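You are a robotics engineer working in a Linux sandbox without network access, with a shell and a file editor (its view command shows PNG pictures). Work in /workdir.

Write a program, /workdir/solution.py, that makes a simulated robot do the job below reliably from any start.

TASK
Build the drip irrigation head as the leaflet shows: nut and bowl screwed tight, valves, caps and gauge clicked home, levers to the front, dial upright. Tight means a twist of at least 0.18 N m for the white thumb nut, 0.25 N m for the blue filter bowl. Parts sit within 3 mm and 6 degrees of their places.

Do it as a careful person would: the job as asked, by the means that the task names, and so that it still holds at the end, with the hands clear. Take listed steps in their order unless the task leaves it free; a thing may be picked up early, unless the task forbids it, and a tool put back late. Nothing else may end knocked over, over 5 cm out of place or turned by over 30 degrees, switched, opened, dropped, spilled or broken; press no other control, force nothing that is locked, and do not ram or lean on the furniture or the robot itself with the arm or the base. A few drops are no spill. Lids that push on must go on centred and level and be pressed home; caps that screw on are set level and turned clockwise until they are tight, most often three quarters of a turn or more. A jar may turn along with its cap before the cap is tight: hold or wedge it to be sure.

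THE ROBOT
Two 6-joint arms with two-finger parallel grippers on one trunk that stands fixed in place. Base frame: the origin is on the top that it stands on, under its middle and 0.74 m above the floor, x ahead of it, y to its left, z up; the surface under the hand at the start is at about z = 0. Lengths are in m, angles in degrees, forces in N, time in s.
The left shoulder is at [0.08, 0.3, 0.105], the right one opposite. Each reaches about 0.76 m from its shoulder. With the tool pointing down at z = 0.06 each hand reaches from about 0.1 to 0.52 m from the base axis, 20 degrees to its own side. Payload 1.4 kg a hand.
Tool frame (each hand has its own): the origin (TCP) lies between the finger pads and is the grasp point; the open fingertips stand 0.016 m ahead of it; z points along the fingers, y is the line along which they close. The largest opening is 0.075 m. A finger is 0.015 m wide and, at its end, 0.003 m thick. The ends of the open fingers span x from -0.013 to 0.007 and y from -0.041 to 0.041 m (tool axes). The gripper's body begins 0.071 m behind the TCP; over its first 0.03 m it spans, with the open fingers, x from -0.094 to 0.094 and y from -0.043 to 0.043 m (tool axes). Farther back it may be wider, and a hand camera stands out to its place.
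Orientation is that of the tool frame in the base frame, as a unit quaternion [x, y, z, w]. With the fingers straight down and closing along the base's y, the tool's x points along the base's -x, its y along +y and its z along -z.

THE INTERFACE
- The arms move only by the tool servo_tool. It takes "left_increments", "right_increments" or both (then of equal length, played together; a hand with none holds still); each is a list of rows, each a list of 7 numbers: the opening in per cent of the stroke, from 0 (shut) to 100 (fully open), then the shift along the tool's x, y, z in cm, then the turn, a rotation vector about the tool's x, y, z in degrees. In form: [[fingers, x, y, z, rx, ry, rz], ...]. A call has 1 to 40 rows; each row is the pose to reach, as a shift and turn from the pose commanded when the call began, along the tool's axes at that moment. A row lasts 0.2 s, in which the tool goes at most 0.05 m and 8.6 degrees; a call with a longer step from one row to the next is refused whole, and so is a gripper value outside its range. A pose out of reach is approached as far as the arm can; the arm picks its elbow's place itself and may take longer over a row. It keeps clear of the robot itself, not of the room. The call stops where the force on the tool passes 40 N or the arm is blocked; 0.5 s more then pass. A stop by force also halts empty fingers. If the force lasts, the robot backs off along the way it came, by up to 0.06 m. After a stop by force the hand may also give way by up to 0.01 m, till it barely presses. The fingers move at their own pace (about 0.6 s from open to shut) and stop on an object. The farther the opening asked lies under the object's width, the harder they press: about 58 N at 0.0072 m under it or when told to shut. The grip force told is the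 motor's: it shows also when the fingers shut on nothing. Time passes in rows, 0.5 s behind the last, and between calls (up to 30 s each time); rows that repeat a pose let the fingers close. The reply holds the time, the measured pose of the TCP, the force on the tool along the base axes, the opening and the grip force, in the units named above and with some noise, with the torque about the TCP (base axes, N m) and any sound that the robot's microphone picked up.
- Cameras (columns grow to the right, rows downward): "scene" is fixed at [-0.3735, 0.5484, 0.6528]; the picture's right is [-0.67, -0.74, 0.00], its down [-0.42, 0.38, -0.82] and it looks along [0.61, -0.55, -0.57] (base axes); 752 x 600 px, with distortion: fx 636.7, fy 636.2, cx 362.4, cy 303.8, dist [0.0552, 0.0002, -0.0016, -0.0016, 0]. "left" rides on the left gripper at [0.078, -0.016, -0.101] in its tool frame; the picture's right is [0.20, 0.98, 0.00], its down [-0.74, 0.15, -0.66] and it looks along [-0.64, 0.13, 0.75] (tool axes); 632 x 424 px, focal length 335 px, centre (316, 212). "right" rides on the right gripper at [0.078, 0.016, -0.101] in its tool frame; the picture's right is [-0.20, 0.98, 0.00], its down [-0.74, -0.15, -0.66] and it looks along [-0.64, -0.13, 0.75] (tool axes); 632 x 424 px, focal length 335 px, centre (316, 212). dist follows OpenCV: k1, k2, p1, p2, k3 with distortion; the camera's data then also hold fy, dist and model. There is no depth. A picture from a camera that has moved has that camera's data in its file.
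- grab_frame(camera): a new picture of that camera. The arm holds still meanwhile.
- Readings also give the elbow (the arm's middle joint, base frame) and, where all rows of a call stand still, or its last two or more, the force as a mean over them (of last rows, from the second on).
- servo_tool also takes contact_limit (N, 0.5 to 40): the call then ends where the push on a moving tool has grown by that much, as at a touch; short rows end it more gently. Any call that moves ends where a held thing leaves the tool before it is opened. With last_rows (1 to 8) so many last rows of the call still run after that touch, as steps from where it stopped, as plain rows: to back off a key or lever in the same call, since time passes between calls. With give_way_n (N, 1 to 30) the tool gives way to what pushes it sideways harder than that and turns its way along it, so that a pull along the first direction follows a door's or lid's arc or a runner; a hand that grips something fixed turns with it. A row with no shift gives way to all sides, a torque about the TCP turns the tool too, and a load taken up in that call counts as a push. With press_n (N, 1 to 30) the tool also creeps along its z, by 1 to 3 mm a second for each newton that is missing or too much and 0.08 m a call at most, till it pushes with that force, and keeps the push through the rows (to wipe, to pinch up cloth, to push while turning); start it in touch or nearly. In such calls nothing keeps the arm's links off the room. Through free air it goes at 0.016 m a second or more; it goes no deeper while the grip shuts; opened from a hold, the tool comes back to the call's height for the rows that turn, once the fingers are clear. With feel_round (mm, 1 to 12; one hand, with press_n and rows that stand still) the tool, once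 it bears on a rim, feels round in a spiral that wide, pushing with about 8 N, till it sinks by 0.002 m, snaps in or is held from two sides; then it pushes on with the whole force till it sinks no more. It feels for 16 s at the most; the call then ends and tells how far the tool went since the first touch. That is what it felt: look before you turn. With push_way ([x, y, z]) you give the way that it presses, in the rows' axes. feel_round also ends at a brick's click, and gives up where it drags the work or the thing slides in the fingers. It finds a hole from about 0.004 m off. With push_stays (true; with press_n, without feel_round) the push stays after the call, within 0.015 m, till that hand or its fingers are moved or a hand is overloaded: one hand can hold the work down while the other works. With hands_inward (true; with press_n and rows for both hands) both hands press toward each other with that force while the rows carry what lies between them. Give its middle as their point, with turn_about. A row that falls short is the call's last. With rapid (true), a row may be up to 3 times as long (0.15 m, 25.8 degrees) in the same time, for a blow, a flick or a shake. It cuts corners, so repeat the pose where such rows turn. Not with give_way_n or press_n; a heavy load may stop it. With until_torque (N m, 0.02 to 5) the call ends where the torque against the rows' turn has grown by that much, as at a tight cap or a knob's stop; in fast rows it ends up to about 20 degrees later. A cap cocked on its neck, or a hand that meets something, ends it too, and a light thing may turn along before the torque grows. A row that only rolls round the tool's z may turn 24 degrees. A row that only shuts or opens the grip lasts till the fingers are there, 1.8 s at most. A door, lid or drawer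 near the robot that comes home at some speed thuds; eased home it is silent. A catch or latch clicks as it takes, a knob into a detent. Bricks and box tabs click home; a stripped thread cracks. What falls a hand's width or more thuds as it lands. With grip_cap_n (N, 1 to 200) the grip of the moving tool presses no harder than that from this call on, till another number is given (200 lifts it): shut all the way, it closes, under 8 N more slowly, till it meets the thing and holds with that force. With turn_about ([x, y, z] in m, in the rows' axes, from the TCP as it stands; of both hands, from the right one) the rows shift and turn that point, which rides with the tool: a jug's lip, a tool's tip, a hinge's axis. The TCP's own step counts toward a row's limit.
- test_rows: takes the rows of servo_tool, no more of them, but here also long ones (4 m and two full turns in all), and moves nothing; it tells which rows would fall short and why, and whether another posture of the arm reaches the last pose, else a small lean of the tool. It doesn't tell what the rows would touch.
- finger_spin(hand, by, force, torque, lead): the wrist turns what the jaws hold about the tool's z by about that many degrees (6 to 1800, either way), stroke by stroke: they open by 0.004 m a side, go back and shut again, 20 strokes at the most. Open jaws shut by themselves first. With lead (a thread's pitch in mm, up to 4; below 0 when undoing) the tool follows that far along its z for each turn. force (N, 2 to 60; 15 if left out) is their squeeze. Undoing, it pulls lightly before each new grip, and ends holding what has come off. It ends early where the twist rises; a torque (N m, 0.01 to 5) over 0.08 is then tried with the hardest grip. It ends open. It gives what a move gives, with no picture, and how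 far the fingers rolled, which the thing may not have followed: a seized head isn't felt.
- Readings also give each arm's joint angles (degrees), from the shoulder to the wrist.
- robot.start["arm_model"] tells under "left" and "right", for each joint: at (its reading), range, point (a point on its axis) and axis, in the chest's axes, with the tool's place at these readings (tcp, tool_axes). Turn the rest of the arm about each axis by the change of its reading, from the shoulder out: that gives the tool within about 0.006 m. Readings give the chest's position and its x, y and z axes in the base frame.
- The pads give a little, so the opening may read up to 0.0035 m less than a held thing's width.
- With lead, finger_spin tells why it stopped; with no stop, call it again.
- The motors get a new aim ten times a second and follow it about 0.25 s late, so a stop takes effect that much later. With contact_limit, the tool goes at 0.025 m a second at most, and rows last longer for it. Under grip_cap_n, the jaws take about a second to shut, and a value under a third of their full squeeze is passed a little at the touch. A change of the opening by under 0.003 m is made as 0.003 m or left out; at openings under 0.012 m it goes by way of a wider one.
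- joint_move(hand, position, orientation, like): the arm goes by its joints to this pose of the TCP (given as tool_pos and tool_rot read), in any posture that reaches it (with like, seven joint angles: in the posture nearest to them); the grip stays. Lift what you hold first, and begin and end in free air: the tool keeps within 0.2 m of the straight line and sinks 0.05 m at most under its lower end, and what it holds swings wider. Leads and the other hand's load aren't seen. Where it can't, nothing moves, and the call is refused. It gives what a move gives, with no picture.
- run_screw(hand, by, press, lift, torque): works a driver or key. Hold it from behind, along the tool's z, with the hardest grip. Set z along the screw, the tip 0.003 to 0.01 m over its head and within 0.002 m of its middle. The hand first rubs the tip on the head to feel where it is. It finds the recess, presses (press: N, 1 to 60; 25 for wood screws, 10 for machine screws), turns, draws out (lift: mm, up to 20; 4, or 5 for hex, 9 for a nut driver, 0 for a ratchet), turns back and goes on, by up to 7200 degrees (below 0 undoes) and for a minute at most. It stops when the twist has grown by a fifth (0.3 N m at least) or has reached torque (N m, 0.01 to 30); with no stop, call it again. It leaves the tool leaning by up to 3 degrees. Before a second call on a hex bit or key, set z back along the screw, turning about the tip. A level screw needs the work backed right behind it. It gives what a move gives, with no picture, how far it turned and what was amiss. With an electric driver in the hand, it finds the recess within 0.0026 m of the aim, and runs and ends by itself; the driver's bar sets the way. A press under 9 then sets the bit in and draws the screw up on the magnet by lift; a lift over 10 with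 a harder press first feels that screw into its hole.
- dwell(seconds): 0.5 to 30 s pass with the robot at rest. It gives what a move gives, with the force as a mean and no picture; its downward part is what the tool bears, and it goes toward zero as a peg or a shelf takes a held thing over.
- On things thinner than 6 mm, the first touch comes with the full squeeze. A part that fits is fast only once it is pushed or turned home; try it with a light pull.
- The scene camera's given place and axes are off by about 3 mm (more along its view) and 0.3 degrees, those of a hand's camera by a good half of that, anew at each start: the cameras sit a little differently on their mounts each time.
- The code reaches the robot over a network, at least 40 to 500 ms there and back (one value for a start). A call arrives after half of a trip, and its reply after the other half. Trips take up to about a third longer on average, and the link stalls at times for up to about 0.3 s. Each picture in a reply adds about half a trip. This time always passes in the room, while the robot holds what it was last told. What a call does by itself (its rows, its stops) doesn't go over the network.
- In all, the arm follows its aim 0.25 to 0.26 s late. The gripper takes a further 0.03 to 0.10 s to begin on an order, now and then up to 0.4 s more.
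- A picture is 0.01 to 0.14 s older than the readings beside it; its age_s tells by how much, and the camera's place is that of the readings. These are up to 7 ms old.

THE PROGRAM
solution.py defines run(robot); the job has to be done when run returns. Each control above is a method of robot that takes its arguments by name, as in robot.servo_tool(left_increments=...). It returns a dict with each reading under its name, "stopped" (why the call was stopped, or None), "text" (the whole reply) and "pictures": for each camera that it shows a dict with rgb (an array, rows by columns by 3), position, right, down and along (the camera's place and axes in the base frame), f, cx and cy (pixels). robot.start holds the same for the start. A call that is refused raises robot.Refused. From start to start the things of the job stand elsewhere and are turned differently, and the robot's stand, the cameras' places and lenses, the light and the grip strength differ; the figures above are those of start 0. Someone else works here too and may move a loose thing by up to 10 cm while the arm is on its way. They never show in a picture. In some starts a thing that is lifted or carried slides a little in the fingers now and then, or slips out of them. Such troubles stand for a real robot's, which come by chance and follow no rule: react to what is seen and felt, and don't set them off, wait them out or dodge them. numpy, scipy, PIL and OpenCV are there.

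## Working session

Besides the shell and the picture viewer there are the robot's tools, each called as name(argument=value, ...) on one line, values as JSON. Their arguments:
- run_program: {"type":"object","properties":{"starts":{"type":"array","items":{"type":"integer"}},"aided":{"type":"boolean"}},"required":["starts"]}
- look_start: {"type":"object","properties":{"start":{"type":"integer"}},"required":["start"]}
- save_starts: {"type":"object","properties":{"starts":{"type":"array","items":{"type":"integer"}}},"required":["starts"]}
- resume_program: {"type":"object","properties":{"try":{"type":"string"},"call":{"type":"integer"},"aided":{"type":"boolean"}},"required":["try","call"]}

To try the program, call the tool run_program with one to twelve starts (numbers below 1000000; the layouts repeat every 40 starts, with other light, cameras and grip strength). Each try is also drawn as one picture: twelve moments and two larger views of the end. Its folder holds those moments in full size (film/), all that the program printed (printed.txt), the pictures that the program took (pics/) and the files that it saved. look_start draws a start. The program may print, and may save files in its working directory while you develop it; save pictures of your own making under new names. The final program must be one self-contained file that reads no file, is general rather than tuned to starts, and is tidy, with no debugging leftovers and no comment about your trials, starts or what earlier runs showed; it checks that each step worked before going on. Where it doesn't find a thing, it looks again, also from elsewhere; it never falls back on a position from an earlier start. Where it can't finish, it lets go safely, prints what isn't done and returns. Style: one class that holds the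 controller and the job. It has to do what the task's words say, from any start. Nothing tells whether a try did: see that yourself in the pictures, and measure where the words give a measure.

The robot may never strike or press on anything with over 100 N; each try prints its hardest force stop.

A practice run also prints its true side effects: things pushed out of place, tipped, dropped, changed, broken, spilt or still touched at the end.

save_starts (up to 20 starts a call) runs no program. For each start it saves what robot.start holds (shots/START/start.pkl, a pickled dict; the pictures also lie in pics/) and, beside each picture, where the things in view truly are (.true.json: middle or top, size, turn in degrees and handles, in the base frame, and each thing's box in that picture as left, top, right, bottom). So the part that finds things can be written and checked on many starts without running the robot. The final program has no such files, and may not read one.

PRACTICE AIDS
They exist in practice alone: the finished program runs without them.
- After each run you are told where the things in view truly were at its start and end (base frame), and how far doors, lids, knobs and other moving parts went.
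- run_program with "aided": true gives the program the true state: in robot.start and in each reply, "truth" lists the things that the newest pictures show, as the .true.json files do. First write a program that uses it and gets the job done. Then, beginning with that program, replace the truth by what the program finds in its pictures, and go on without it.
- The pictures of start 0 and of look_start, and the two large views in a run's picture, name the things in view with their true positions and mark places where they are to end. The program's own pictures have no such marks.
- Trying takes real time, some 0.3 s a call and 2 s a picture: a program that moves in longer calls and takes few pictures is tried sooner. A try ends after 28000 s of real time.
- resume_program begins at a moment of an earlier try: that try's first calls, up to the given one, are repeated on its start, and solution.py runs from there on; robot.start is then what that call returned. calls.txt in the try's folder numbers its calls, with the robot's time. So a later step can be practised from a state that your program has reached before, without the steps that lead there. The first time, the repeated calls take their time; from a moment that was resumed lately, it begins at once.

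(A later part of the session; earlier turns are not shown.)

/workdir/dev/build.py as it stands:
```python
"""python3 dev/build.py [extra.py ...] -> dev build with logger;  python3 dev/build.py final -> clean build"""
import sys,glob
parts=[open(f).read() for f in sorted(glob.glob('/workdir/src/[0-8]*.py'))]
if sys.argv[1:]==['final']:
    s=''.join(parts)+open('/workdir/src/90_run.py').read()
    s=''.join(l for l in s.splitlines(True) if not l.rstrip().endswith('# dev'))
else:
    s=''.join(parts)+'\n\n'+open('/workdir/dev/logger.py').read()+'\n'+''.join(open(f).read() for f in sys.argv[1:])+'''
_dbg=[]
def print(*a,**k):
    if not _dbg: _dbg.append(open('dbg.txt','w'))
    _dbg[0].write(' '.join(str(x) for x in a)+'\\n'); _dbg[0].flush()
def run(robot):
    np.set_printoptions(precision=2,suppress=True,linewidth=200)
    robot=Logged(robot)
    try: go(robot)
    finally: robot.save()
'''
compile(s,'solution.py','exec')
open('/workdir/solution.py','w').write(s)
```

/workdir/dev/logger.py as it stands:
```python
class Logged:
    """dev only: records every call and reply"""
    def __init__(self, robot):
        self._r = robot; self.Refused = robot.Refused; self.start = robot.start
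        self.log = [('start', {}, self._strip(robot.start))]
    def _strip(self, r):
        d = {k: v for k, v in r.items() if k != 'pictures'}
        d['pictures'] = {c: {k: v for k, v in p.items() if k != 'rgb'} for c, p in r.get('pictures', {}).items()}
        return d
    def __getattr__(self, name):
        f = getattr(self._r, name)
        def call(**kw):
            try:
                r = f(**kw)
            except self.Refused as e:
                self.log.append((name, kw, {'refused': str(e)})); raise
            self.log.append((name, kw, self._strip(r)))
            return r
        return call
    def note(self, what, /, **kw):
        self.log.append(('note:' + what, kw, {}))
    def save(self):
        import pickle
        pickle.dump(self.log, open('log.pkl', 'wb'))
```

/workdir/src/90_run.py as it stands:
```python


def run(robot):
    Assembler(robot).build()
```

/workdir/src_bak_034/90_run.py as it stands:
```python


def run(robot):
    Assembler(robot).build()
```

```bash
cd /workdir && python3 dev/build.py final && python3 dev/names.py | head -20; wc solution.py; sed -n 1,330p solution.py
```

```text
unused local code in edge_scores
unused local gain in edge_scores
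unused local level in wrong_end
unused local sign in hand_screens
unused local points in arm_solids
unused local now in sink
unused local axis in leaning
unused local seeds in find_bench
unused local doubt in find_bench
unused local here in plan
unused local slant in plan
unused local place in plan
unused local grasps in choose_place
  2313  15554 125907 solution.py
"""Builds the drip irrigation head of the leaflet with a two-armed robot."""
from contextlib import suppress
from types import SimpleNamespace

import cv2
import numpy as np
from scipy.spatial import ConvexHull
from scipy.spatial.transform import Rotation

MM = 0.001
DEG = np.pi / 180
X, Y, Z = np.eye(3)


# ---------------------------------------------------------------- poses

def turn(vector):
    """Rotation matrix of a rotation vector."""
    return cv2.Rodrigues(np.asarray(vector, float))[0]


def about(axis, angle):
    """Rotation matrices about the axis of that number."""
    result = np.zeros(np.shape(angle) + (3, 3))
    i, j = (axis + 1) % 3, (axis + 2) % 3
    result[..., axis, axis] = 1
    result[..., i, i] = result[..., j, j] = np.cos(angle)
    result[..., j, i] = np.sin(angle)
    result[..., i, j] = -result[..., j, i]
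    return result


def turn_vector(matrix):
    return Rotation.from_matrix(matrix.reshape(-1, 3, 3)).as_rotvec().reshape(matrix.shape[:-1])


def pose(position=(0, 0, 0), axes=np.eye(3)):
    result = np.zeros(np.broadcast_shapes(np.shape(position)[:-1], np.shape(axes)[:-2]) + (4, 4))
    result[..., :3, :3], result[..., :3, 3], result[..., 3, 3] = axes, position, 1
    return result


def inverse(p):
    back = np.swapaxes(p[..., :3, :3], -1, -2)
    return pose(-(back @ p[..., :3, 3:])[..., 0], back)


def apply(p, points):
    if p.ndim == 2:
        return np.asarray(points) @ p[:3, :3].T + p[:3, 3]
    return np.asarray(points) @ np.swapaxes(p[..., :3, :3], -1, -2) + p[..., None, :3, 3]


def shifted(p, shift):
    return pose(p[..., :3, 3] + shift, p[..., :3, :3])


def nudged(p, twist):
    """The pose shifted by twist[:3] and turned about its origin by twist[3:] (base axes)."""
    return pose(p[:3, 3] + twist[:3], turn(twist[3:]) @ p[:3, :3])


def twist_between(start, end):
    turned = turn_vector(end[..., :3, :3] @ np.swapaxes(start[..., :3, :3], -1, -2))
    return np.concatenate([end[..., :3, 3] - start[..., :3, 3], turned], -1)


def motion(pivot, twist):
    """The change of frame that a twist about the pivot makes."""
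    return nudged(pose(pivot), twist) @ pose(-np.asarray(pivot))


def length(v):
    return np.linalg.norm(v, axis=-1)


def unit(v):
    v = np.asarray(v, float)
    return v / (length(v)[..., None] + 1e-12)


def angle_between(a, b):
    return np.arctan2(length(np.cross(a, b)), (np.asarray(a) * b).sum(-1))


def wrap(angle, period=2 * np.pi):
    return (angle + period / 2) % period - period / 2


def heading(angle):
    return about(2, angle)[..., 0]


def spread(*sigmas):
    return np.diag(np.square(np.concatenate([np.atleast_1d(s) for s in sigmas]).astype(float)))


def spread_at(covariance, frame, point):
    """A twist's covariance, given about a frame's origin in its axes, as it is about the point in base axes."""
    change = np.kron(np.eye(2), frame[:3, :3])
    change[:3, 3:] = np.cross(frame[:3, :3], point - frame[:3, 3], axis=0)
    return change @ covariance @ change.T


# ---------------------------------------------------------------- shapes (in mm)

COLOURS = {"bench": (185, 172, 140), "orange": (225, 128, 48), "rubber": (165, 62, 45), "wood": (180, 132, 80),
           "grey": (82, 82, 85), "black": (45, 44, 44), "white": (215, 210, 200), "steel": (150, 150, 155),
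           "red": (185, 50, 45), "blue": (48, 88, 175), "yellow": (205, 165, 45), "green": (42, 122, 55),
           "bowl": (75, 120, 175), "brass": (170, 135, 60)}
SOLID = np.dtype([("centre", float, 3), ("axes", float, (3, 3)), ("half", float, 3), ("round", bool),
                  ("bore", float), ("colour", float, 3), ("shiny", bool), ("traced", bool), ("top_light", float)])


def rod(span, radius, colour, at=(0, 0), bore=0.0, axis=2, traced=True):
    """A cylinder along an axis; at holds its place along the two axes that follow."""
    axes = np.roll(np.eye(3), (axis + 1) % 3, 0)
    centre = axes @ [at[0], at[1], np.mean(span)] * MM
    half = np.array([radius, radius, (span[1] - span[0]) / 2]) * MM
    return np.array([(centre, axes, half, True, bore * MM, COLOURS[colour], colour == "steel", traced, 0.24)], SOLID)


def block(xs, ys, zs, colour, traced=True):
    spans = np.array([xs, ys, zs], float) * MM
    half = np.abs(spans[:, 1] - spans[:, 0]) / 2
    return np.array([(spans.mean(1), np.eye(3), half, False, 0, COLOURS[colour], colour == "steel", traced, 0.24)], SOLID)


def joined(*shapes):
    return np.concatenate(shapes) if shapes else np.zeros(0, SOLID)


def placed(shape, p):
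    result = shape.copy()
    result["centre"] = apply(p, shape["centre"])
    result["axes"] = p[:3, :3] @ shape["axes"]
    return result


def in_shadow(shape):
    """The shape as it looks between the fingers, which keep the light from above off it."""
    result = shape.copy()
    result["colour"], result["top_light"] = 0.6 * shape["colour"], 0
    return result


def beam(start, end, radius, colour="black"):
    """A cylinder between two points that are given in metres."""
    way = unit(end - start)
    across = unit(np.cross(way, [0.6, 0.48, 0.64]))
    shape = rod((0, length(end - start) / MM), radius, colour, traced=False)
    return placed(shape, pose(start, np.c_[across, np.cross(way, across), way]))


def distance_to(solids, points, limit=0.09):
    """Distance from each point to the nearest solid, told exactly up to the limit."""
    result = np.full(len(points), limit)
    if not len(points):
        return result
    extent = np.einsum("nij,nj->ni", np.abs(solids["axes"]), solids["half"]) + limit
    low, high = solids["centre"] - extent, solids["centre"] + extent
    x, y, z = np.ascontiguousarray(points.T)
    for k in np.nonzero(((low < points.max(0)) & (high > points.min(0))).all(1))[0]:
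        near = np.nonzero((z < high[k, 2]) & (x > low[k, 0]) & (x < high[k, 0]) & (y > low[k, 1]) & (y < high[k, 1]))[0]
        local = np.abs((points[near] - solids["centre"][k]) @ solids["axes"][k])
        if solids["round"][k]:
            local[:, 0], local[:, 1] = np.hypot(local[:, 0], local[:, 1]), 0
        beyond = local - solids["half"][k]
        result[near] = np.minimum(result[near], length(np.maximum(beyond, 0)) + np.minimum(beyond.max(1), 0))
    return result


def distance_to_line(start, end, points):
    way, offset = (end - start)[..., None, :], points - start[..., None, :]
    share = np.clip((offset * way).sum(-1) / length(way) ** 2, 0, 1)
    return length(offset - share[..., None] * way)


# The manifold's middle is the origin of the fixtures, and the middle of its foot that of a part.
FILTER_Y, GAUGE_Y = 135, 50
SOCKET_Y = {"red": -20, "blue": -72, "yellow": -124, "green": -176}
RACK_HOLES = np.array([[130, y, 8] for y in (-45, -125, -190, -255, -320)]) * MM
RACK_TOPS = np.array([[130, y, 22] for y in (-85, -157, -222, -287)]) * MM
RING_STAND = np.array([-20, 290, 12]) * MM
BENCH_TOP = np.array([[-360, -585], [500, 585]]) * MM
FIXTURES = joined(
    block((-44.2, 44.2), (-219.5, 219.5), (0, 7.1), "steel"),
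    rod((-196.8, 190.7), 14, "grey", (24, 0), axis=1),
    rod((190.7, 215.1), 16.2, "blue", (24, 0), axis=1),
    rod((-212.9, -196.8), 16.1, "grey", (24, 0), axis=1),
    rod((7.1, 48.4), 31.9, "grey", (0, FILTER_Y)),
    rod((48.4, 70), 24.4, "grey", (0, FILTER_Y)),
    rod((70, 124.5), 7.7, "black", (0, FILTER_Y)),
    rod((124.5, 137.3), 3.8, "black", (0, FILTER_Y)),
    rod((30, 56.6), 12, "grey", (0, GAUGE_Y), 6.5),
    *[rod((30, 41.4), 12, "grey", (0, y)) for y in SOCKET_Y.values()],
    *[rod((41.4, 57), 12.3, colour, (0, y), 6.5) for colour, y in SOCKET_Y.items()],
    *[block((13.2 * side, 23 * side), (y - 5, y + 5), (7.1, 28.8), "black") for side in (-1, 1) for y in (87, -46, -150)],
    block((114, 146), (-340.3, -19.7), (0, 21.3), "wood"),
    block((118.6, 141.4), (-19.7, 1.2), (0, 2.8), "steel"),
    block((118.6, 141.4), (-361.2, -340.3), (0, 2.8), "steel"),
    rod((0, 10.6), 27, "wood", (-20, 290)),
    rod((10.6, 15.9), 21.2, "wood", (-20, 290)),
    block((-31.4, -8.6), (242.5, 337.5), (0, 2.8), "steel"))


def lowest_point(shape):
    """Height of the shape's lowest point."""
    slope = np.abs(shape["axes"][:, 2]) * shape["half"]
    reach = np.where(shape["round"], length(slope[:, :2]) + slope[:, 2], slope.sum(1))
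    return (shape["centre"][:, 2] - reach).min()


def part_kind(name, colour, shape, height, width, grip, free, rests, turns=0, squeeze=200, rolls=(0,), racked=False):
    """A kind of part, known by its colour.

    It is gripped across its width at the height grip, and the fingertips may go where its height lies within
    free. It rests on the bench at the tilts given and looks the same in so many turns about its axis (0 for any).
    """
    resting = []
    for tilt in rests:
        for roll in rolls if tilt % 180 else (0,):
            p = pose(axes=about(1, tilt * DEG) @ about(2, roll * DEG)) @ pose([0, 0, -height / 2 * MM])
            resting.append(shifted(p, -lowest_point(placed(shape, p)) * Z))
    return SimpleNamespace(name=name, colour=colour, shape=shape, height=height * MM, width=width * MM, grip=grip * MM,
                           free=np.array(free) * MM, rests=resting, turns=turns, squeeze=squeeze, racked=racked,
                           lever=len(rolls) > 1, middle=np.array([0, 0, height / 2]) * MM)


def valve_kind(colour):
    shape = joined(rod((0, 14.2), 6.1, "black"), rod((14.2, 39.4), 11.1, "black"), rod((39.4, 54.9), 11.2, colour),
                   rod((54.9, 66.3), 5.6, "black"), rod((-17.1, -5), 7.5, colour, (0, 26.3), axis=0),
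                   block((-26.1, -17.1), (-2.1, 2.1), (16.3, 37.8), colour))
    return part_kind(colour + " valve", colour, shape, 68, 23, 47, (39, 90), (90, 0), turns=1,
                     rolls=(-100, 0, 100), racked=True)


def ring_poses(foot, ways):
    """The ring round a post: level at the foot, or cocked in one of the ways (tilt, height, shift to the low side)."""
    cocked = [pose(foot * [1, 1, 0] + MM * (height * Z - shift * high), turn(tilt * DEG * np.cross(high, Z)))
              for high in heading(np.arange(0, 360, 30) * DEG) for tilt, height, shift in ways]
    return np.array([pose(foot), *(cocked @ pose(-RING.middle))])


RING = part_kind("ring", "rubber", rod((0, 5.5), 29.4, "rubber", bore=24.9), 6, 4.5, 4, (-3, 6), (0,))
PACK = part_kind("pack", "orange", rod((0, 13.2), 20.8, "orange", bore=8.4), 14, 42, 8, (0, 14), (0, 90), squeeze=20)
NUT = part_kind("nut", "white", rod((0, 14), 18, "white", bore=3.9), 15, 36, 8, (0, 15), (0, 90), squeeze=35)
CAP = part_kind("cap", "white", joined(rod((0, 11), 11.4, "white", bore=6.5), rod((11, 16.5), 11.4, "white")),
                18, 23, 9, (0, 18), (0, 90, 180))
BOWL = part_kind("bowl", "bowl", joined(rod((0, 22.3), 29.2, "black", bore=25), rod((22.3, 94.6), 28.2, "bowl"),
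                                        rod((94.6, 97.1), 28.2, "black"), rod((97.1, 109.4), 6.7, "black")),
                 111, 57, 66, (0, 111), (0, 90.7))
GAUGE = part_kind("gauge", "black", joined(rod((0, 13.2), 6.2, "brass"), rod((13.2, 27.2), 9, "brass"),
                                           rod((27.2, 43.4), 23.6, "black"), rod((43.4, 43.8), 21.7, "white")),
                  44, 48, 35, (14, 44), (0, 57, 90, 180), turns=1, racked=True)
HEAD = part_kind("head", "black", joined(rod((0, 13), 12.6, "black", bore=6.5), rod((13, 20.8), 12.6, "black"),
                                         *[rod((20.8, 31), 1.7, "black", (x, y)) for x in (-5.5, 5.5) for y in (-5.5, 5.5)]),
                 32, 26, 11, (0, 32), (0, 90, 180), turns=4)
VALVES = {colour: valve_kind(colour) for colour in SOCKET_Y}
KINDS = (BOWL, *VALVES.values(), RING, PACK, GAUGE, HEAD, NUT, CAP)
RING_ON_STAND = ring_poses(RING_STAND, ((15, 17, 2), (29, 20, 5.5)))
RING_ON_NECK = ring_poses(np.array([0, FILTER_Y, 50]) * MM, ((10, 58, 0), (12, 66, 0), (22, 67, 1.5), (31, 67.5, 4)))

MAST = joined(rod((0, 50), 52, "steel", traced=False), rod((50, 100), 40, "black", traced=False),
              beam(np.array([0, 0, 0.07]), np.array([-0.3, 0, 0.75]), 30))
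ARM_FOOT = joined(rod((0, 150), 40, "black", traced=False), block((-38, 38), (-103, 103), (0, 8), "black", False))
HAND = joined(block((-95, 10), (-70, 70), (-100, -55), "black", False), block((-45, 10), (-55, 55), (-55, 18), "black", False),
              rod((-170, -100), 42, "black", (-44, 0), traced=False), block((10, 102), (-38, 38), (-126, -84), "black", False))

LEAFLET_LEAN = pose(axes=about(1, 28 * DEG))
LEAFLET = joined(placed(block((-3, 12), (-213, 213), (0, 302), "white", False), LEAFLET_LEAN),
                 block((120, 195), (-213, 213), (0, 215), "white", False),
                 block((5, 195), (-213, 213), (0, 10), "white", False))
LEAFLET_PRINT = (" .+...++.........+...       ",
                 " ...  ...... ..  ....       ",
                 ".     ..    ...    ++     ..",
                 "                            ",
                 "          +                 ",
                 " ##++.    +                 ",
                 "   ..+. .+#..  .+..    +.   ",
                 "      ....++++   .. .  .. . ",
                 ".    .++  .+.... ....     # ",
                 " ..                         ",
                 " ..      .     + .+.  . ... ",
                 " +.      ...  .#+... +#++.. ",
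                 " ..+++. .#+..    ..+   ..+. ",
                 "     ..  ...+.......        ",
                 "    #         .. .          ",
                 "   .#  .      ............. ",
                 "   ##++++++   +####+####### ",
                 "  .########   +############ ",
                 "     ..+###+  ............  ",
                 "... ........................")

# ---------------------------------------------------------------- pictures and models in them

def make_view(picture):
    """A picture freed of lens distortion, with its pinhole camera."""
    rgb = np.ascontiguousarray(picture["rgb"]).astype(np.uint8)
    f, cx, cy = picture["f"], picture["cx"], picture["cy"]
    if picture.get("dist") is not None:
        lens = np.array([[f, 0, cx], [0, picture.get("fy", f), cy], [0, 0, 1.0]])
        ideal = np.array([[f, 0, cx], [0, f, cy], [0, 0, 1.0]])
        maps = cv2.initUndistortRectifyMap(lens, np.array(picture["dist"], float), None, ideal,
                                           rgb.shape[1::-1], cv2.CV_32FC1)
        rgb = cv2.remap(rgb, *maps, cv2.INTER_CUBIC, borderMode=cv2.BORDER_REPLICATE)
    axes = np.array([picture["right"], picture["down"], picture["along"]], float).T
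    axes = Rotation.from_matrix(axes).as_matrix()
    return SimpleNamespace(image=cv2.GaussianBlur(rgb.astype(np.float32), (0, 0), 0.6), f=f,
                           centre=np.array([cx, cy]), size=np.array(rgb.shape[1::-1]),
                           pose=pose(picture["position"], axes), screens=[], steps={})


def project(view, points):
    local = (np.asarray(points) - view.pose[:3, 3]) @ view.pose[:3, :3]
    return view.f * local[..., :2] / np.maximum(local[..., 2:], 1e-3) + view.centre


def rays(view, pixels):
    flat = (np.asarray(pixels) - view.centre) / view.f
    return unit(np.concatenate([flat, np.ones_like(flat[..., :1])], -1)) @ view.pose[:3, :3].T


def on_plane(view, pixels, height):
    way = rays(view, pixels)
    eye = view.pose[:3, 3]
    return eye + way * ((height - eye[2]) / np.minimum(way[..., 2:], -1e-3))


def inside(view, pixels, margin=3):
```

```bash
cd /workdir && sed -n 330,760p solution.py
```

```text
def inside(view, pixels, margin=3):
    return ((pixels >= margin) & (pixels < view.size - 1 - margin)).all(-1)


def sample(image, pixels):
    grid = pixels.reshape(len(pixels), -1, 2).astype(np.float32)
    values = cv2.remap(image, grid[..., 0], grid[..., 1], cv2.INTER_LINEAR, borderMode=cv2.BORDER_REPLICATE)
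    return values.reshape(pixels.shape[:-1] + image.shape[2:])


def cast(solids, eye, ways):
    """Distance, number of the solid (-1 for the bench) and colour that each ray meets first."""
    depth = np.where(ways[:, 2] < 0, (-0.0005 - eye[2]) / np.minimum(ways[:, 2], -1e-6), 9.0)
    which = np.full(len(ways), -1)
    colour = np.tile(np.array(COLOURS["bench"], float), (len(ways), 1))
    to = solids["centre"] - eye
    along = ways @ to.T
    ray, solid = np.nonzero((to * to).sum(1) - along ** 2 < (solids["half"] ** 2).sum(1))
    if not len(ray):
        return depth, which, colour
    axes, half = solids["axes"][solid], solids["half"][solid]
    start = np.einsum("ni,nij->nj", -to, solids["axes"])[solid]
    way = np.einsum("ni,nij->nj", ways[ray], axes) + 1e-12
    entries = (-np.sign(way) * half - start) / way
    leave = ((np.sign(way) * half - start) / way).min(1)
    face = entries.argmax(1)
    enter = entries.max(1)
    normal = -np.sign(way) * np.eye(3)[face]
    a = (way[:, :2] ** 2).sum(1)
    nearest = -(start[:, :2] * way[:, :2]).sum(1) / a
    miss = ((start[:, :2] + nearest[:, None] * way[:, :2]) ** 2).sum(1)
    is_round = solids["round"][solid]
    chord = np.sqrt(np.maximum(half[:, 0] ** 2 - miss, 0) / a)
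    wall = is_round & (nearest - chord >= enter)
    enter = np.where(wall, nearest - chord, enter)
    leave = np.where(is_round, np.minimum(leave, nearest + chord), leave)
    chord = np.sqrt(np.maximum(solids["bore"][solid] ** 2 - miss, 0) / a)
    in_bore = np.abs(enter - nearest) < chord
    enter = np.where(in_bore, nearest + chord, enter)
    radial = unit((start + enter[:, None] * way) * [1, 1, 0])
    normal = np.where(in_bore[:, None], -radial, np.where(wall[:, None], radial, normal))
    shade = (0.76 + solids["top_light"][solid] * (axes[:, 2] * normal).sum(1)) * np.where(in_bore, 0.45, 1)
    hits = np.nonzero((enter < leave) & (enter > 0) & (enter < depth[ray]))[0]
    hits = hits[np.argsort(-enter[hits])]
    depth[ray[hits]], which[ray[hits]] = enter[hits], solid[hits]
    colour[ray[hits]] = solids["colour"][solid[hits]] * shade[hits, None]
    return depth, which, colour


def screen_depth(view, ways):
    """Distance to the robot's own parts along each ray."""
    depth = np.full(len(ways), np.inf)
    for planes in view.screens:
        slope = ways @ planes[:, :3].T + 1e-12
        reach = -(planes[:, :3] @ view.pose[:3, 3] + planes[:, 3]) / slope
        enter = np.where(slope < 0, reach, 0).max(1)
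        hit = enter < np.where(slope > 0, reach, np.inf).min(1)
        depth[hit] = np.minimum(depth[hit], enter[hit])
    return depth


def outline_points(solid, eye, step):
    """Points and tangents, in the solid's own frame, along all that may show as an edge."""
    half = solid["half"]
    points, tangents = [], []

    def line(middle, axis):
        count = max(1, int(round(2 * half[axis] / step)))
        points.append(middle + np.outer((2 * np.arange(count) + 1) / count - 1, np.eye(3)[axis] * half[axis]))
        tangents.append(np.tile(np.eye(3)[axis], (count, 1)))

    if not solid["round"]:
        for axis in range(3):
            for signs in ((0, 1, 1), (0, 1, -1), (0, -1, 1), (0, -1, -1)):
                middle = np.roll(signs, axis) * half
                if ((eye - middle) * middle > 0).any():
                    line(middle, axis)
        return np.vstack(points), np.vstack(tangents)
    for radius in (half[0], solid["bore"]):
        if radius > 0:
            angles = np.linspace(0, 2 * np.pi, max(6, int(2 * np.pi * radius / step)), endpoint=False)
            c, s = np.cos(angles), np.sin(angles)
            for end in (-1, 1):
                points.append(np.c_[radius * c, radius * s, np.full(len(c), end * half[2])])
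                tangents.append(np.c_[-s, c, 0 * c])
    distance = np.hypot(*eye[:2])
    if distance > half[0]:
        for side in (-1, 1):
            line(half[0] * heading(np.arctan2(eye[1], eye[0]) + side * np.arccos(half[0] / distance)), 2)
    return np.vstack(points), np.vstack(tangents)


def colour_code(log_rgb):
    """Brightness and two hue parts, weighted by how far each can be trusted."""
    return log_rgb @ np.array([[0.33, 1.3, 0.65], [0.34, -1.3, 0.65], [0.33, 0, -1.3]], np.float32)


def expected_edges(view, solids, others=None, spacing=4.0):
    """The edges of the solids that the view should show, each with its change of colour."""
    eye = view.pose[:3, 3]
    scene = solids if others is None else np.concatenate([solids, others])
    to = solids["centre"] - eye
    distance, radius = np.linalg.norm(to, axis=1), np.linalg.norm(solids["half"], axis=1)
    cone = np.arctan(np.linalg.norm(view.size) / 2 / view.f) + np.arcsin(np.minimum(radius / distance, 1))
    seen = np.nonzero(solids["traced"] & (to @ view.pose[:3, 2] > distance * np.cos(cone)))[0]
    points, tangents, owners = [np.zeros((0, 3))], [np.zeros((0, 3))], [np.zeros(0, int)]
    for number in seen:
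        solid = solids[number]
        step = spacing * distance[number] / view.f * (2.5 if radius[number] > 0.1 else 1)
        p, t = outline_points(solid, -to[number] @ solid["axes"], step)
        points.append(p @ solid["axes"].T + solid["centre"])
        tangents.append(t @ solid["axes"].T)
        owners.append(np.full(len(p), number))
    points, tangents, owners = np.vstack(points), np.vstack(tangents), np.concatenate(owners)
    pixels = project(view, points)
    keep = inside(view, pixels) & ((points - eye) @ view.pose[:3, 2] > 0.03) & (points[:, 2] > -0.02)
    points, tangents, owners, pixels = points[keep], tangents[keep], owners[keep], pixels[keep]
    run = project(view, points + tangents * 1e-4) - pixels
    normals = unit(run[:, ::-1] * [1, -1])
    ways = rays(view, np.vstack([pixels - 0.8 * normals, pixels + 0.8 * normals]))
    lift = max(0.0, -(points[:, 2].min() if len(points) else 0.0))
    scene = scene.copy()
    scene["centre"][:, 2] += lift
    depth, which, colour = (v.reshape((2, len(points)) + v.shape[1:]) for v in cast(scene, eye + lift * Z, ways))
    range_ = np.linalg.norm(points - eye, axis=1)
    tolerance = 0.003 + np.sqrt(2 * scene["half"][owners, :2].min(1) * range_ / view.f)
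    own = (which == owners) & (np.abs(depth - range_) < tolerance)
    change = colour_code(np.log(colour[1] + 12) - np.log(colour[0] + 12))
    change[((which >= 0) & scene["shiny"][which]).any(0) & (colour.min(2) > 70).all(0), 0] = 0
    hidden = screen_depth(view, ways).reshape(2, -1) < depth
    keep = own.any(0) & (depth > range_ - tolerance).all(0) & ~hidden.any(0)
    keep &= np.linalg.norm(change, axis=1) > 0.1
    keep &= np.linalg.norm(run, axis=1) > 0.2 * 1e-4 * view.f / range_
    return SimpleNamespace(points=points[keep], normals=normals[keep], change=change[keep], owners=owners[keep])


def agreement(step, change):
    """How well the seen steps of colour bear out the expected ones: near 1 for a clear match."""
    size = np.linalg.norm(change, axis=-1)
    along = (step * change).sum(-1) / size
    across = np.sqrt(np.maximum((step * step).sum(-1) - along ** 2, 0))
    return (along - 0.5 * across) / (0.45 * size + 0.03)


def trace_edges(view, edges, pixels, reach):
    """Offset along each normal to the best matching edge in the picture, and its strength."""
    offsets = np.arange(-reach - 2, reach + 2.01, 0.5)
    line = pixels[:, None] + offsets[:, None] * edges.normals[:, None]
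    side = (edges.normals[:, ::-1] * [1, -1])[:, None]
    profile = sum(sample(view.image, line + k * side) for k in (-1.2, 0, 1.2)) / 3
    before, after, offsets = profile[:, :-4], profile[:, 4:], offsets[2:-2]
    score = agreement(colour_code(np.log(after + 12) - np.log(before + 12)), edges.change[:, None])
    peak = (score[:, 1:-1] >= score[:, :-2]) & (score[:, 1:-1] > score[:, 2:])
    merit = np.tanh(np.maximum(score[:, 1:-1], 0)) * np.exp(-0.5 * (offsets[1:-1] / reach) ** 2) * peak
    best = merit.argmax(1) + 1
    rows = np.arange(len(best))
    strength = np.where(peak[rows, best - 1], np.clip(score[rows, best], 0, 1), 0)
    slope = ((after - before) * (after - before)[rows, best][:, None]).sum(-1)
    for _ in range(3):
        best = np.clip(best + (slope[rows, best + 1] > slope[rows, best]) * 1
                       - (slope[rows, best - 1] > slope[rows, best]) * 1, 1, len(offsets) - 2)
    left, middle, right = (slope[rows, best + k] for k in (-1, 0, 1))
    fraction = np.clip(0.5 * (left - right) / np.minimum(left - 2 * middle + right, -1e-6), -1, 1)
    return offsets[best] + 0.5 * fraction, strength


def edge_slopes(view, points, normals, pivot):
    """Pixels that each edge moves along its normal for a twist about the pivot."""
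    local = (points - view.pose[:3, 3]) @ view.pose[:3, :3]
    by_local = view.f / local[:, 2:] * np.c_[normals, -(normals * local[:, :2]).sum(1) / local[:, 2]]
    by_point = by_local @ view.pose[:3, :3].T
    return np.c_[by_point, np.cross(points - pivot, by_point)]


def edge_scores(view, edges, place, coarse):
    """How well some of the edges match the picture at each of the places that place(points) gives."""
    if coarse not in view.steps:
        code = colour_code(np.log(cv2.GaussianBlur(view.image, (0, 0), 0.7 * coarse) + 12))
        gain = (1.1 + 1.1 * coarse) / 8
        view.steps[coarse] = [gain * cv2.Sobel(code, cv2.CV_32F, *d) for d in ((1, 0), (0, 1))]
    chosen = slice(None, None, 1 + len(edges.points) // 260)
    grid = place(edges.points[chosen])
    normals = edges.normals[chosen].astype(np.float32)
    step = sum(sample(image, grid) * normals[:, None, k, None] for k, image in enumerate(view.steps[coarse]))
    return np.clip(agreement(step, edges.change[chosen, None].astype(np.float32)), -0.2, 1).mean(0)


def lattice(*spans):
    return np.stack(np.meshgrid(*spans, indexing="ij"), -1).reshape(-1, len(spans))


def best_shift(view, edges, reach):
    """The shift in the picture, by reach pixels at most, with which the edges match best."""
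    stride = 1 if reach <= 8 else 2 if reach <= 40 else 3
    span = np.arange(-(reach // stride), reach // stride + 1) * stride
    shifts = lattice(span, span)
    scores = edge_scores(view, edges, lambda points: project(view, points)[:, None] + shifts, stride)
    return shifts[(scores - 0.06 * (shifts ** 2).sum(1) / reach ** 2).argmax()]


def fit_model(view, shape, guess, covariance, others=None, search=0, reaches=(6, 4, 2.5, 2)):
    """The pose near the guess at which the shape's edges match the picture.

    The covariance tells how far the guess may be off, as a twist about its origin. With search,
    the best shift within so many pixels is taken first.
    """
    stiffness = np.linalg.inv(covariance)
    found = SimpleNamespace(pose=guess, score=0.0, count=0, information=np.zeros((6, 6)), surprise=0.0)
    for reach in ((None,) if search else ()) + tuple(reaches):
        edges = expected_edges(view, placed(shape, found.pose), others, 4.0 if reach else 3.0)
        if len(edges.points) < 8:
            found.score, found.count = 0.0, len(edges.points)
            return found
        pixels = project(view, edges.points)
        if reach is None:
            offset = edges.normals @ best_shift(view, edges, int(search))
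            strength, scale = np.ones(len(offset)), 1e3
        else:
            offset, strength = trace_edges(view, edges, pixels, reach)
            scale = 0.35 + 0.2 * reach
        targets = pixels + offset[:, None] * edges.normals
        local = apply(inverse(found.pose), edges.points)
        noise = (0.6 if reach and reach < 3 else 1.2 if reach else 4.0) * max(1.0, np.sqrt(len(local) / 150))
        for iteration in range(5):
            points = apply(found.pose, local)
            miss = ((targets - project(view, points)) * edges.normals).sum(1)
            width = scale * (3.0, 2.0, 1.4, 1.0, 1.0)[iteration]
            weight = strength * (strength > 0.15) / (1 + (miss / width) ** 2) ** 2 / noise ** 2
            slopes = edge_slopes(view, points, edges.normals, found.pose[:3, 3])
            found.information = slopes.T @ (slopes * weight[:, None])
            drift = twist_between(guess, found.pose)
            found.pose = nudged(found.pose, np.linalg.solve(found.information + stiffness,
                                                            slopes.T @ (weight * miss) - stiffness @ drift))
        merit = np.minimum(np.linalg.norm(edges.change, axis=1), 0.6)
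        match = np.minimum(strength / 0.6, 1) * np.exp(-0.5 * (miss / 0.9) ** 2)
        found.score, found.count = float(match @ merit / merit.sum()), len(local)
        found.edges, found.match, found.miss = edges, match, miss
    found.drift = drift = twist_between(guess, found.pose)
    found.surprise = float(np.sqrt(drift @ stiffness @ drift))
    found.covariance = np.linalg.inv(found.information + stiffness)
    return found



# ---------------------------------------------------------------- finding things

def search_bench(view, shape, seeds, span, others, covariance):
    """The best fit of a shape that stands on the bench within span of one of the seed poses."""
    trials = []
    for seed in seeds:
        edges = expected_edges(view, placed(shape, seed))
        if len(edges.points) < 60:
            continue
        step = 2.5 * length(seed[:3, 3] - view.pose[:3, 3]) / view.f
        shifts = lattice(np.arange(-span[0], span[0], step), np.arange(-span[1], span[1], step), [0])
        scores = edge_scores(view, edges, lambda points: project(view, points[:, None] + shifts), 2)
        trials.append((scores.max() * min(1, len(edges.points) / 200), shifted(seed, shifts[scores.argmax()])))
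    trials.sort(key=lambda trial: -trial[0])
    fits = [fit_model(view, shape, guess, covariance, others) for _, guess in trials[:3]]
    return max(fits, key=lambda fit: fit.score * min(1, fit.count / 200), default=None)


def pixel_grid(view, stride):
    return lattice(np.arange(0.0, view.size[1], stride), np.arange(0.0, view.size[0], stride))[:, ::-1]


def hidden_by(view, solids, stride=6):
    """A mask of the picture: where the solids or the robot's own hand show."""
    pixels = pixel_grid(view, stride)
    ways = rays(view, pixels)
    covered = (cast(solids, view.pose[:3, 3], ways)[1] >= 0) | np.isfinite(screen_depth(view, ways))
    small = covered.reshape(-(-view.size[::-1] // stride)).astype(np.float32)
    scale = np.array([[stride, 0, 0], [0, stride, 0]], float)
    return cv2.warpAffine(small, scale, tuple(view.size), borderMode=cv2.BORDER_REPLICATE) > 0.2


def in_sight(view, points, solids):
    """Which of the points show in the picture, hidden neither by the solids nor by the hand."""
    ways, distance = unit(points - view.pose[:3, 3]), length(points - view.pose[:3, 3])
    nearest = np.minimum(cast(solids, view.pose[:3, 3], ways)[0], screen_depth(view, ways))
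    return inside(view, project(view, points), 8) & (ways @ view.pose[:3, 2] > 0) & (nearest > distance - 0.005)


def match_leaflet(views, places):
    """How like the leaflet's print the pictures are, for each place (x, y, yaw) of its lower edge."""
    ink = np.array([[" .+#".index(mark) for mark in line] for line in LEAFLET_PRINT], float).ravel()
    cells = lattice([0], 0.2925 - 0.015 * np.arange(20), 0.2025 - 0.015 * np.arange(28))[:, [0, 2, 1]]
    points = apply(pose(places * [1, 1, 0], about(2, places[:, 2])) @ LEAFLET_LEAN, cells)
    total = np.zeros(len(places))
    for view, dark, free in views:
        pixels = project(view, points)
        weight = sample(free, pixels) * inside(view, pixels)
        count = weight.sum(1, keepdims=True) + 1e-6
        a, b = (v - (v * weight).sum(1, keepdims=True) / count for v in (sample(dark, pixels), ink))
        likeness = (weight * a * b).sum(1) / np.sqrt(((weight * a * a).sum(1) + 1) * ((weight * b * b).sum(1) + 1))
        total += likeness * np.abs(likeness) * count[:, 0] / len(ink)
    return total


def find_leaflet(views, masks, bench):
    """The pose of the middle of the leaflet's lower edge, and how sure that is."""
    prepared = []
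    for view, mask in zip(views, masks):
        blur = 0.006 * view.f / length(apply(bench, [0.3, 0, 0.1]) - view.pose[:3, 3])
        dark = -np.log(cv2.GaussianBlur(view.image.mean(2), (0, 0), blur) + 12)
        prepared.append((view, dark, (~mask).astype(np.float32)))
    places = lattice(np.arange(0.14, 0.42, 0.02), np.arange(-0.45, 0.45, 0.02), np.arange(-24, 25, 8) * DEG)
    places += bench[:3, 3] * [1, 1, 0]
    scores = match_leaflet(prepared, places)
    for size in (1, 0.4):
        steps = lattice(*[np.linspace(-size, size, 5)] * 3) * [0.014, 0.014, 5 * DEG]
        places = (places[np.argsort(-scores)[:6], None] + steps).reshape(-1, 3)
        scores = match_leaflet(prepared, places)
    x, y, yaw = places[scores.argmax()]
    return pose([x, y, 0], about(2, yaw)), scores.max()


# How things look against the bench: their range of brightness, two hue parts, and the spread of these.
TINTS = np.array([[-0.55, 0.1, 0, 0, 0.07], [0.16, 1, -0.05, -0.16, 0.07], [-3, -0.6, -0.07, -0.21, 0.11],
                  [-1.4, -0.05, 0.23, 0.35, 0.09], [-2, -0.25, 1.0, 0.45, 0.22], [-1.5, -0.15, 0.63, 1.05, 0.15],
                  [-1.7, 0, 0.2, 1.1, 0.25], [-2, -0.25, -0.88, 0, 0.24], [-1.8, -0.2, -0.52, -0.98, 0.28]], np.float32)
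PLAIN, WHITE = range(2)


def misfits(tint):
    """How unlike each of the tints a colour code is."""
    low, high, first, second, width = TINTS.T.reshape((5, -1) + (1,) * (tint.ndim - 1))
    beyond = np.maximum(low - tint[..., 0], 0) + np.maximum(tint[..., 0] - high, 0)
    return (beyond / 0.06) ** 2 + ((tint[..., 1] - first) ** 2 + (tint[..., 2] - second) ** 2) / width ** 2


def tint_of(colour):
    return misfits(colour_code(np.log((np.asarray(colour) + 12.0) / np.add(COLOURS["bench"], 12)))).argmin(0)


def enlarged(view, values, stride):
    small = values.reshape(tuple(-(-view.size[::-1] // stride)) + values.shape[1:]).astype(np.float32)
    return cv2.warpAffine(small, np.eye(2, 3) * stride, tuple(view.size), borderMode=cv2.BORDER_REPLICATE)


def grown(mask, radius):
    return cv2.dilate(np.uint8(mask), cv2.getStructuringElement(cv2.MORPH_ELLIPSE, (2 * radius + 1,) * 2)) > 0


def weigh_colours(view, bench, known, unknown):
    """Notes, for each tint and pixel, how much better it explains the picture than the bench and the known solids.

    The looks of the unknown solids, and of all beyond the bench, say nothing.
    """
    eye, ways = view.pose[:3, 3], rays(view, pixel_grid(view, 3))
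    solids = joined(known, unknown)
    depth, which, colour = cast(solids, eye, ways)
    spots = apply(inverse(bench), eye + depth[:, None] * ways)[:, :2]
    strange = (which >= len(known)) | ((spots < BENCH_TOP[0]) | (spots > BENCH_TOP[1])).any(1) | (depth > 0.75)
    hand = grown(enlarged(view, np.isfinite(screen_depth(view, ways)), 3) > 0.2, 2)
    strange = grown(enlarged(view, strange, 3) > 0.2, 4)
    code = colour_code(np.log(view.image + 12))
    bare = (enlarged(view, which < 0, 3) > 0.9) & ~strange & ~hand
    typical = np.median(code[bare], 0) if bare.sum() > 500 else np.float32([5.0, 0.14, 0.32])
    bare &= (np.abs(code - typical - [-0.16, 0, 0]) < [0.36, 0.1, 0.13]).all(-1)
    sums = cv2.blur(np.float32(np.dstack([code - typical, np.ones(bare.shape)]) * bare[..., None]), (61, 61))
    sums = cv2.blur(sums, (61, 61))
    view.tint = code - typical - sums[..., :3] / (sums[..., 3:] + 0.02)
    view.misfits = np.minimum(misfits(view.tint), 9)
    tints = np.where(which < 0, PLAIN, tint_of(colour))
    shiny = (which >= 0) & solids["shiny"][which]
    explained = np.where(strange, np.float32(4), np.float32(9))
    for tint, misfit in enumerate(view.misfits):
        shown = grown(enlarged(view, (tints == tint) | shiny & (tint <= WHITE), 3) > 0.2, 2)
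        explained = np.where(shown & ~strange, np.minimum(explained, misfit), explained)
    view.gains = np.clip((explained - view.misfits) / 5, -1, 1) * ~hand
    view.unexplained = ~strange


def silhouette(view, shape, others, count=26):
    """Pixels at which the shape shows, with their tints, the area of each and the share that is not hidden."""
    eye, middle = view.pose[:3, 3], shape["centre"].mean(0)
    radius = (length(shape["centre"] - middle) + length(shape["half"][:, 1:])).max()
    corners = project(view, middle + radius * np.vstack([view.pose[:3, :3].T, -view.pose[:3, :3].T]))
    low, high = corners.min(0), corners.max(0)
    pixels = lattice(*np.linspace(low - 0.08 * (high - low), high + 0.08 * (high - low), count).T)
    ways = rays(view, pixels)
    depth, which, colour = cast(shape, eye, ways)
    pixels, ways, depth, colour = (values[which >= 0] for values in (pixels, ways, depth, colour))
    open_ = inside(view, pixels, 0) & np.isinf(screen_depth(view, ways))
    shown = open_ & (cast(others, eye, ways)[0] > depth - 0.002)
    tints = tint_of(colour)
    return SimpleNamespace(pixels=pixels[shown], tints=tints[shown], area=np.prod(1.16 * (high - low) / (count - 1)),
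                           share=shown.sum() / max(len(shown), 1), whole=open_.sum() / max(len(shown), 1))


def gain_of(view, outline, shifts=np.zeros((1, 2))):
    """The area, in pixels, that a silhouette explains at each of the shifts."""
    counted = outline.tints != PLAIN
    x, y = np.moveaxis(np.rint(outline.pixels[counted, None] + shifts).astype(int), -1, 0)
    within = (x >= 0) & (y >= 0) & (x < view.size[0]) & (y < view.size[1])
    return (view.gains[outline.tints[counted, None], y * within, x * within] * within).sum(0) * outline.area


def bare_share(view, outline):
    """The share of a silhouette in which the bench shows instead."""
    x, y = np.rint(outline.pixels[outline.tints != PLAIN]).astype(int).T
    return np.mean(view.misfits[PLAIN, y, x] < 3) if len(x) else 0.0


def resting_doubt(kind, p, reach):
    """How a part that rests at that pose may lie otherwise, as the covariance of a twist about its foot."""
    upright = abs(p[2, 2]) > 0.95
    spin = 0.01 if kind.turns == 0 or kind is GAUGE else 15
    doubt = spread([reach, reach, 0.6 * MM], np.array([0.3, 0.3, 0.01] if upright else [1.5, 1.5, 10]) * DEG)
    doubt[3:, 3:] += np.outer(p[:3, 2], p[:3, 2]) * (spin * DEG) ** 2
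    if p[2, 3] > 0.004 and upright and p[2, 2] > 0:
        doubt[3:5, 3:5] += np.eye(2) * (2.5 * DEG) ** 2
    if kind is RING and p[2, 2] < 0.99:
        doubt += spread([0, 0, 2 * MM], [4 * DEG, 4 * DEG, 0])
    return spread_at(doubt, pose(apply(p, kind.middle)), p[:3, 3])


def read_dial(view, p):
    """The gauge's pose, turned so that it agrees with the dial's needle and figures; None if they don't show."""
    angles = np.arange(0, 360, 3) * DEG
    points = apply(p, np.arange(5, 14)[:, None, None] * MM * heading(angles) + 0.0438 * Z)
    rim = points[-1, ::5]
    if unit(view.pose[:3, 3] - rim[0]) @ p[:3, 2] < 0.4 or not in_sight(view, rim, joined()).all():
        return None
    darkness = -np.log(sample(view.image, project(view, points))[..., 1] + 12)
    darkness -= np.mean([np.roll(darkness, k, 1) for k in range(-7, 8)], 0)
    needle, figures = darkness[:4].mean(0), darkness[6:].mean(0)
    best = needle.argmax()
    if needle[best] < 0.01 + 1.8 * needle[np.abs(wrap(angles - angles[best])) > 25 * DEG].max():
        return None
```

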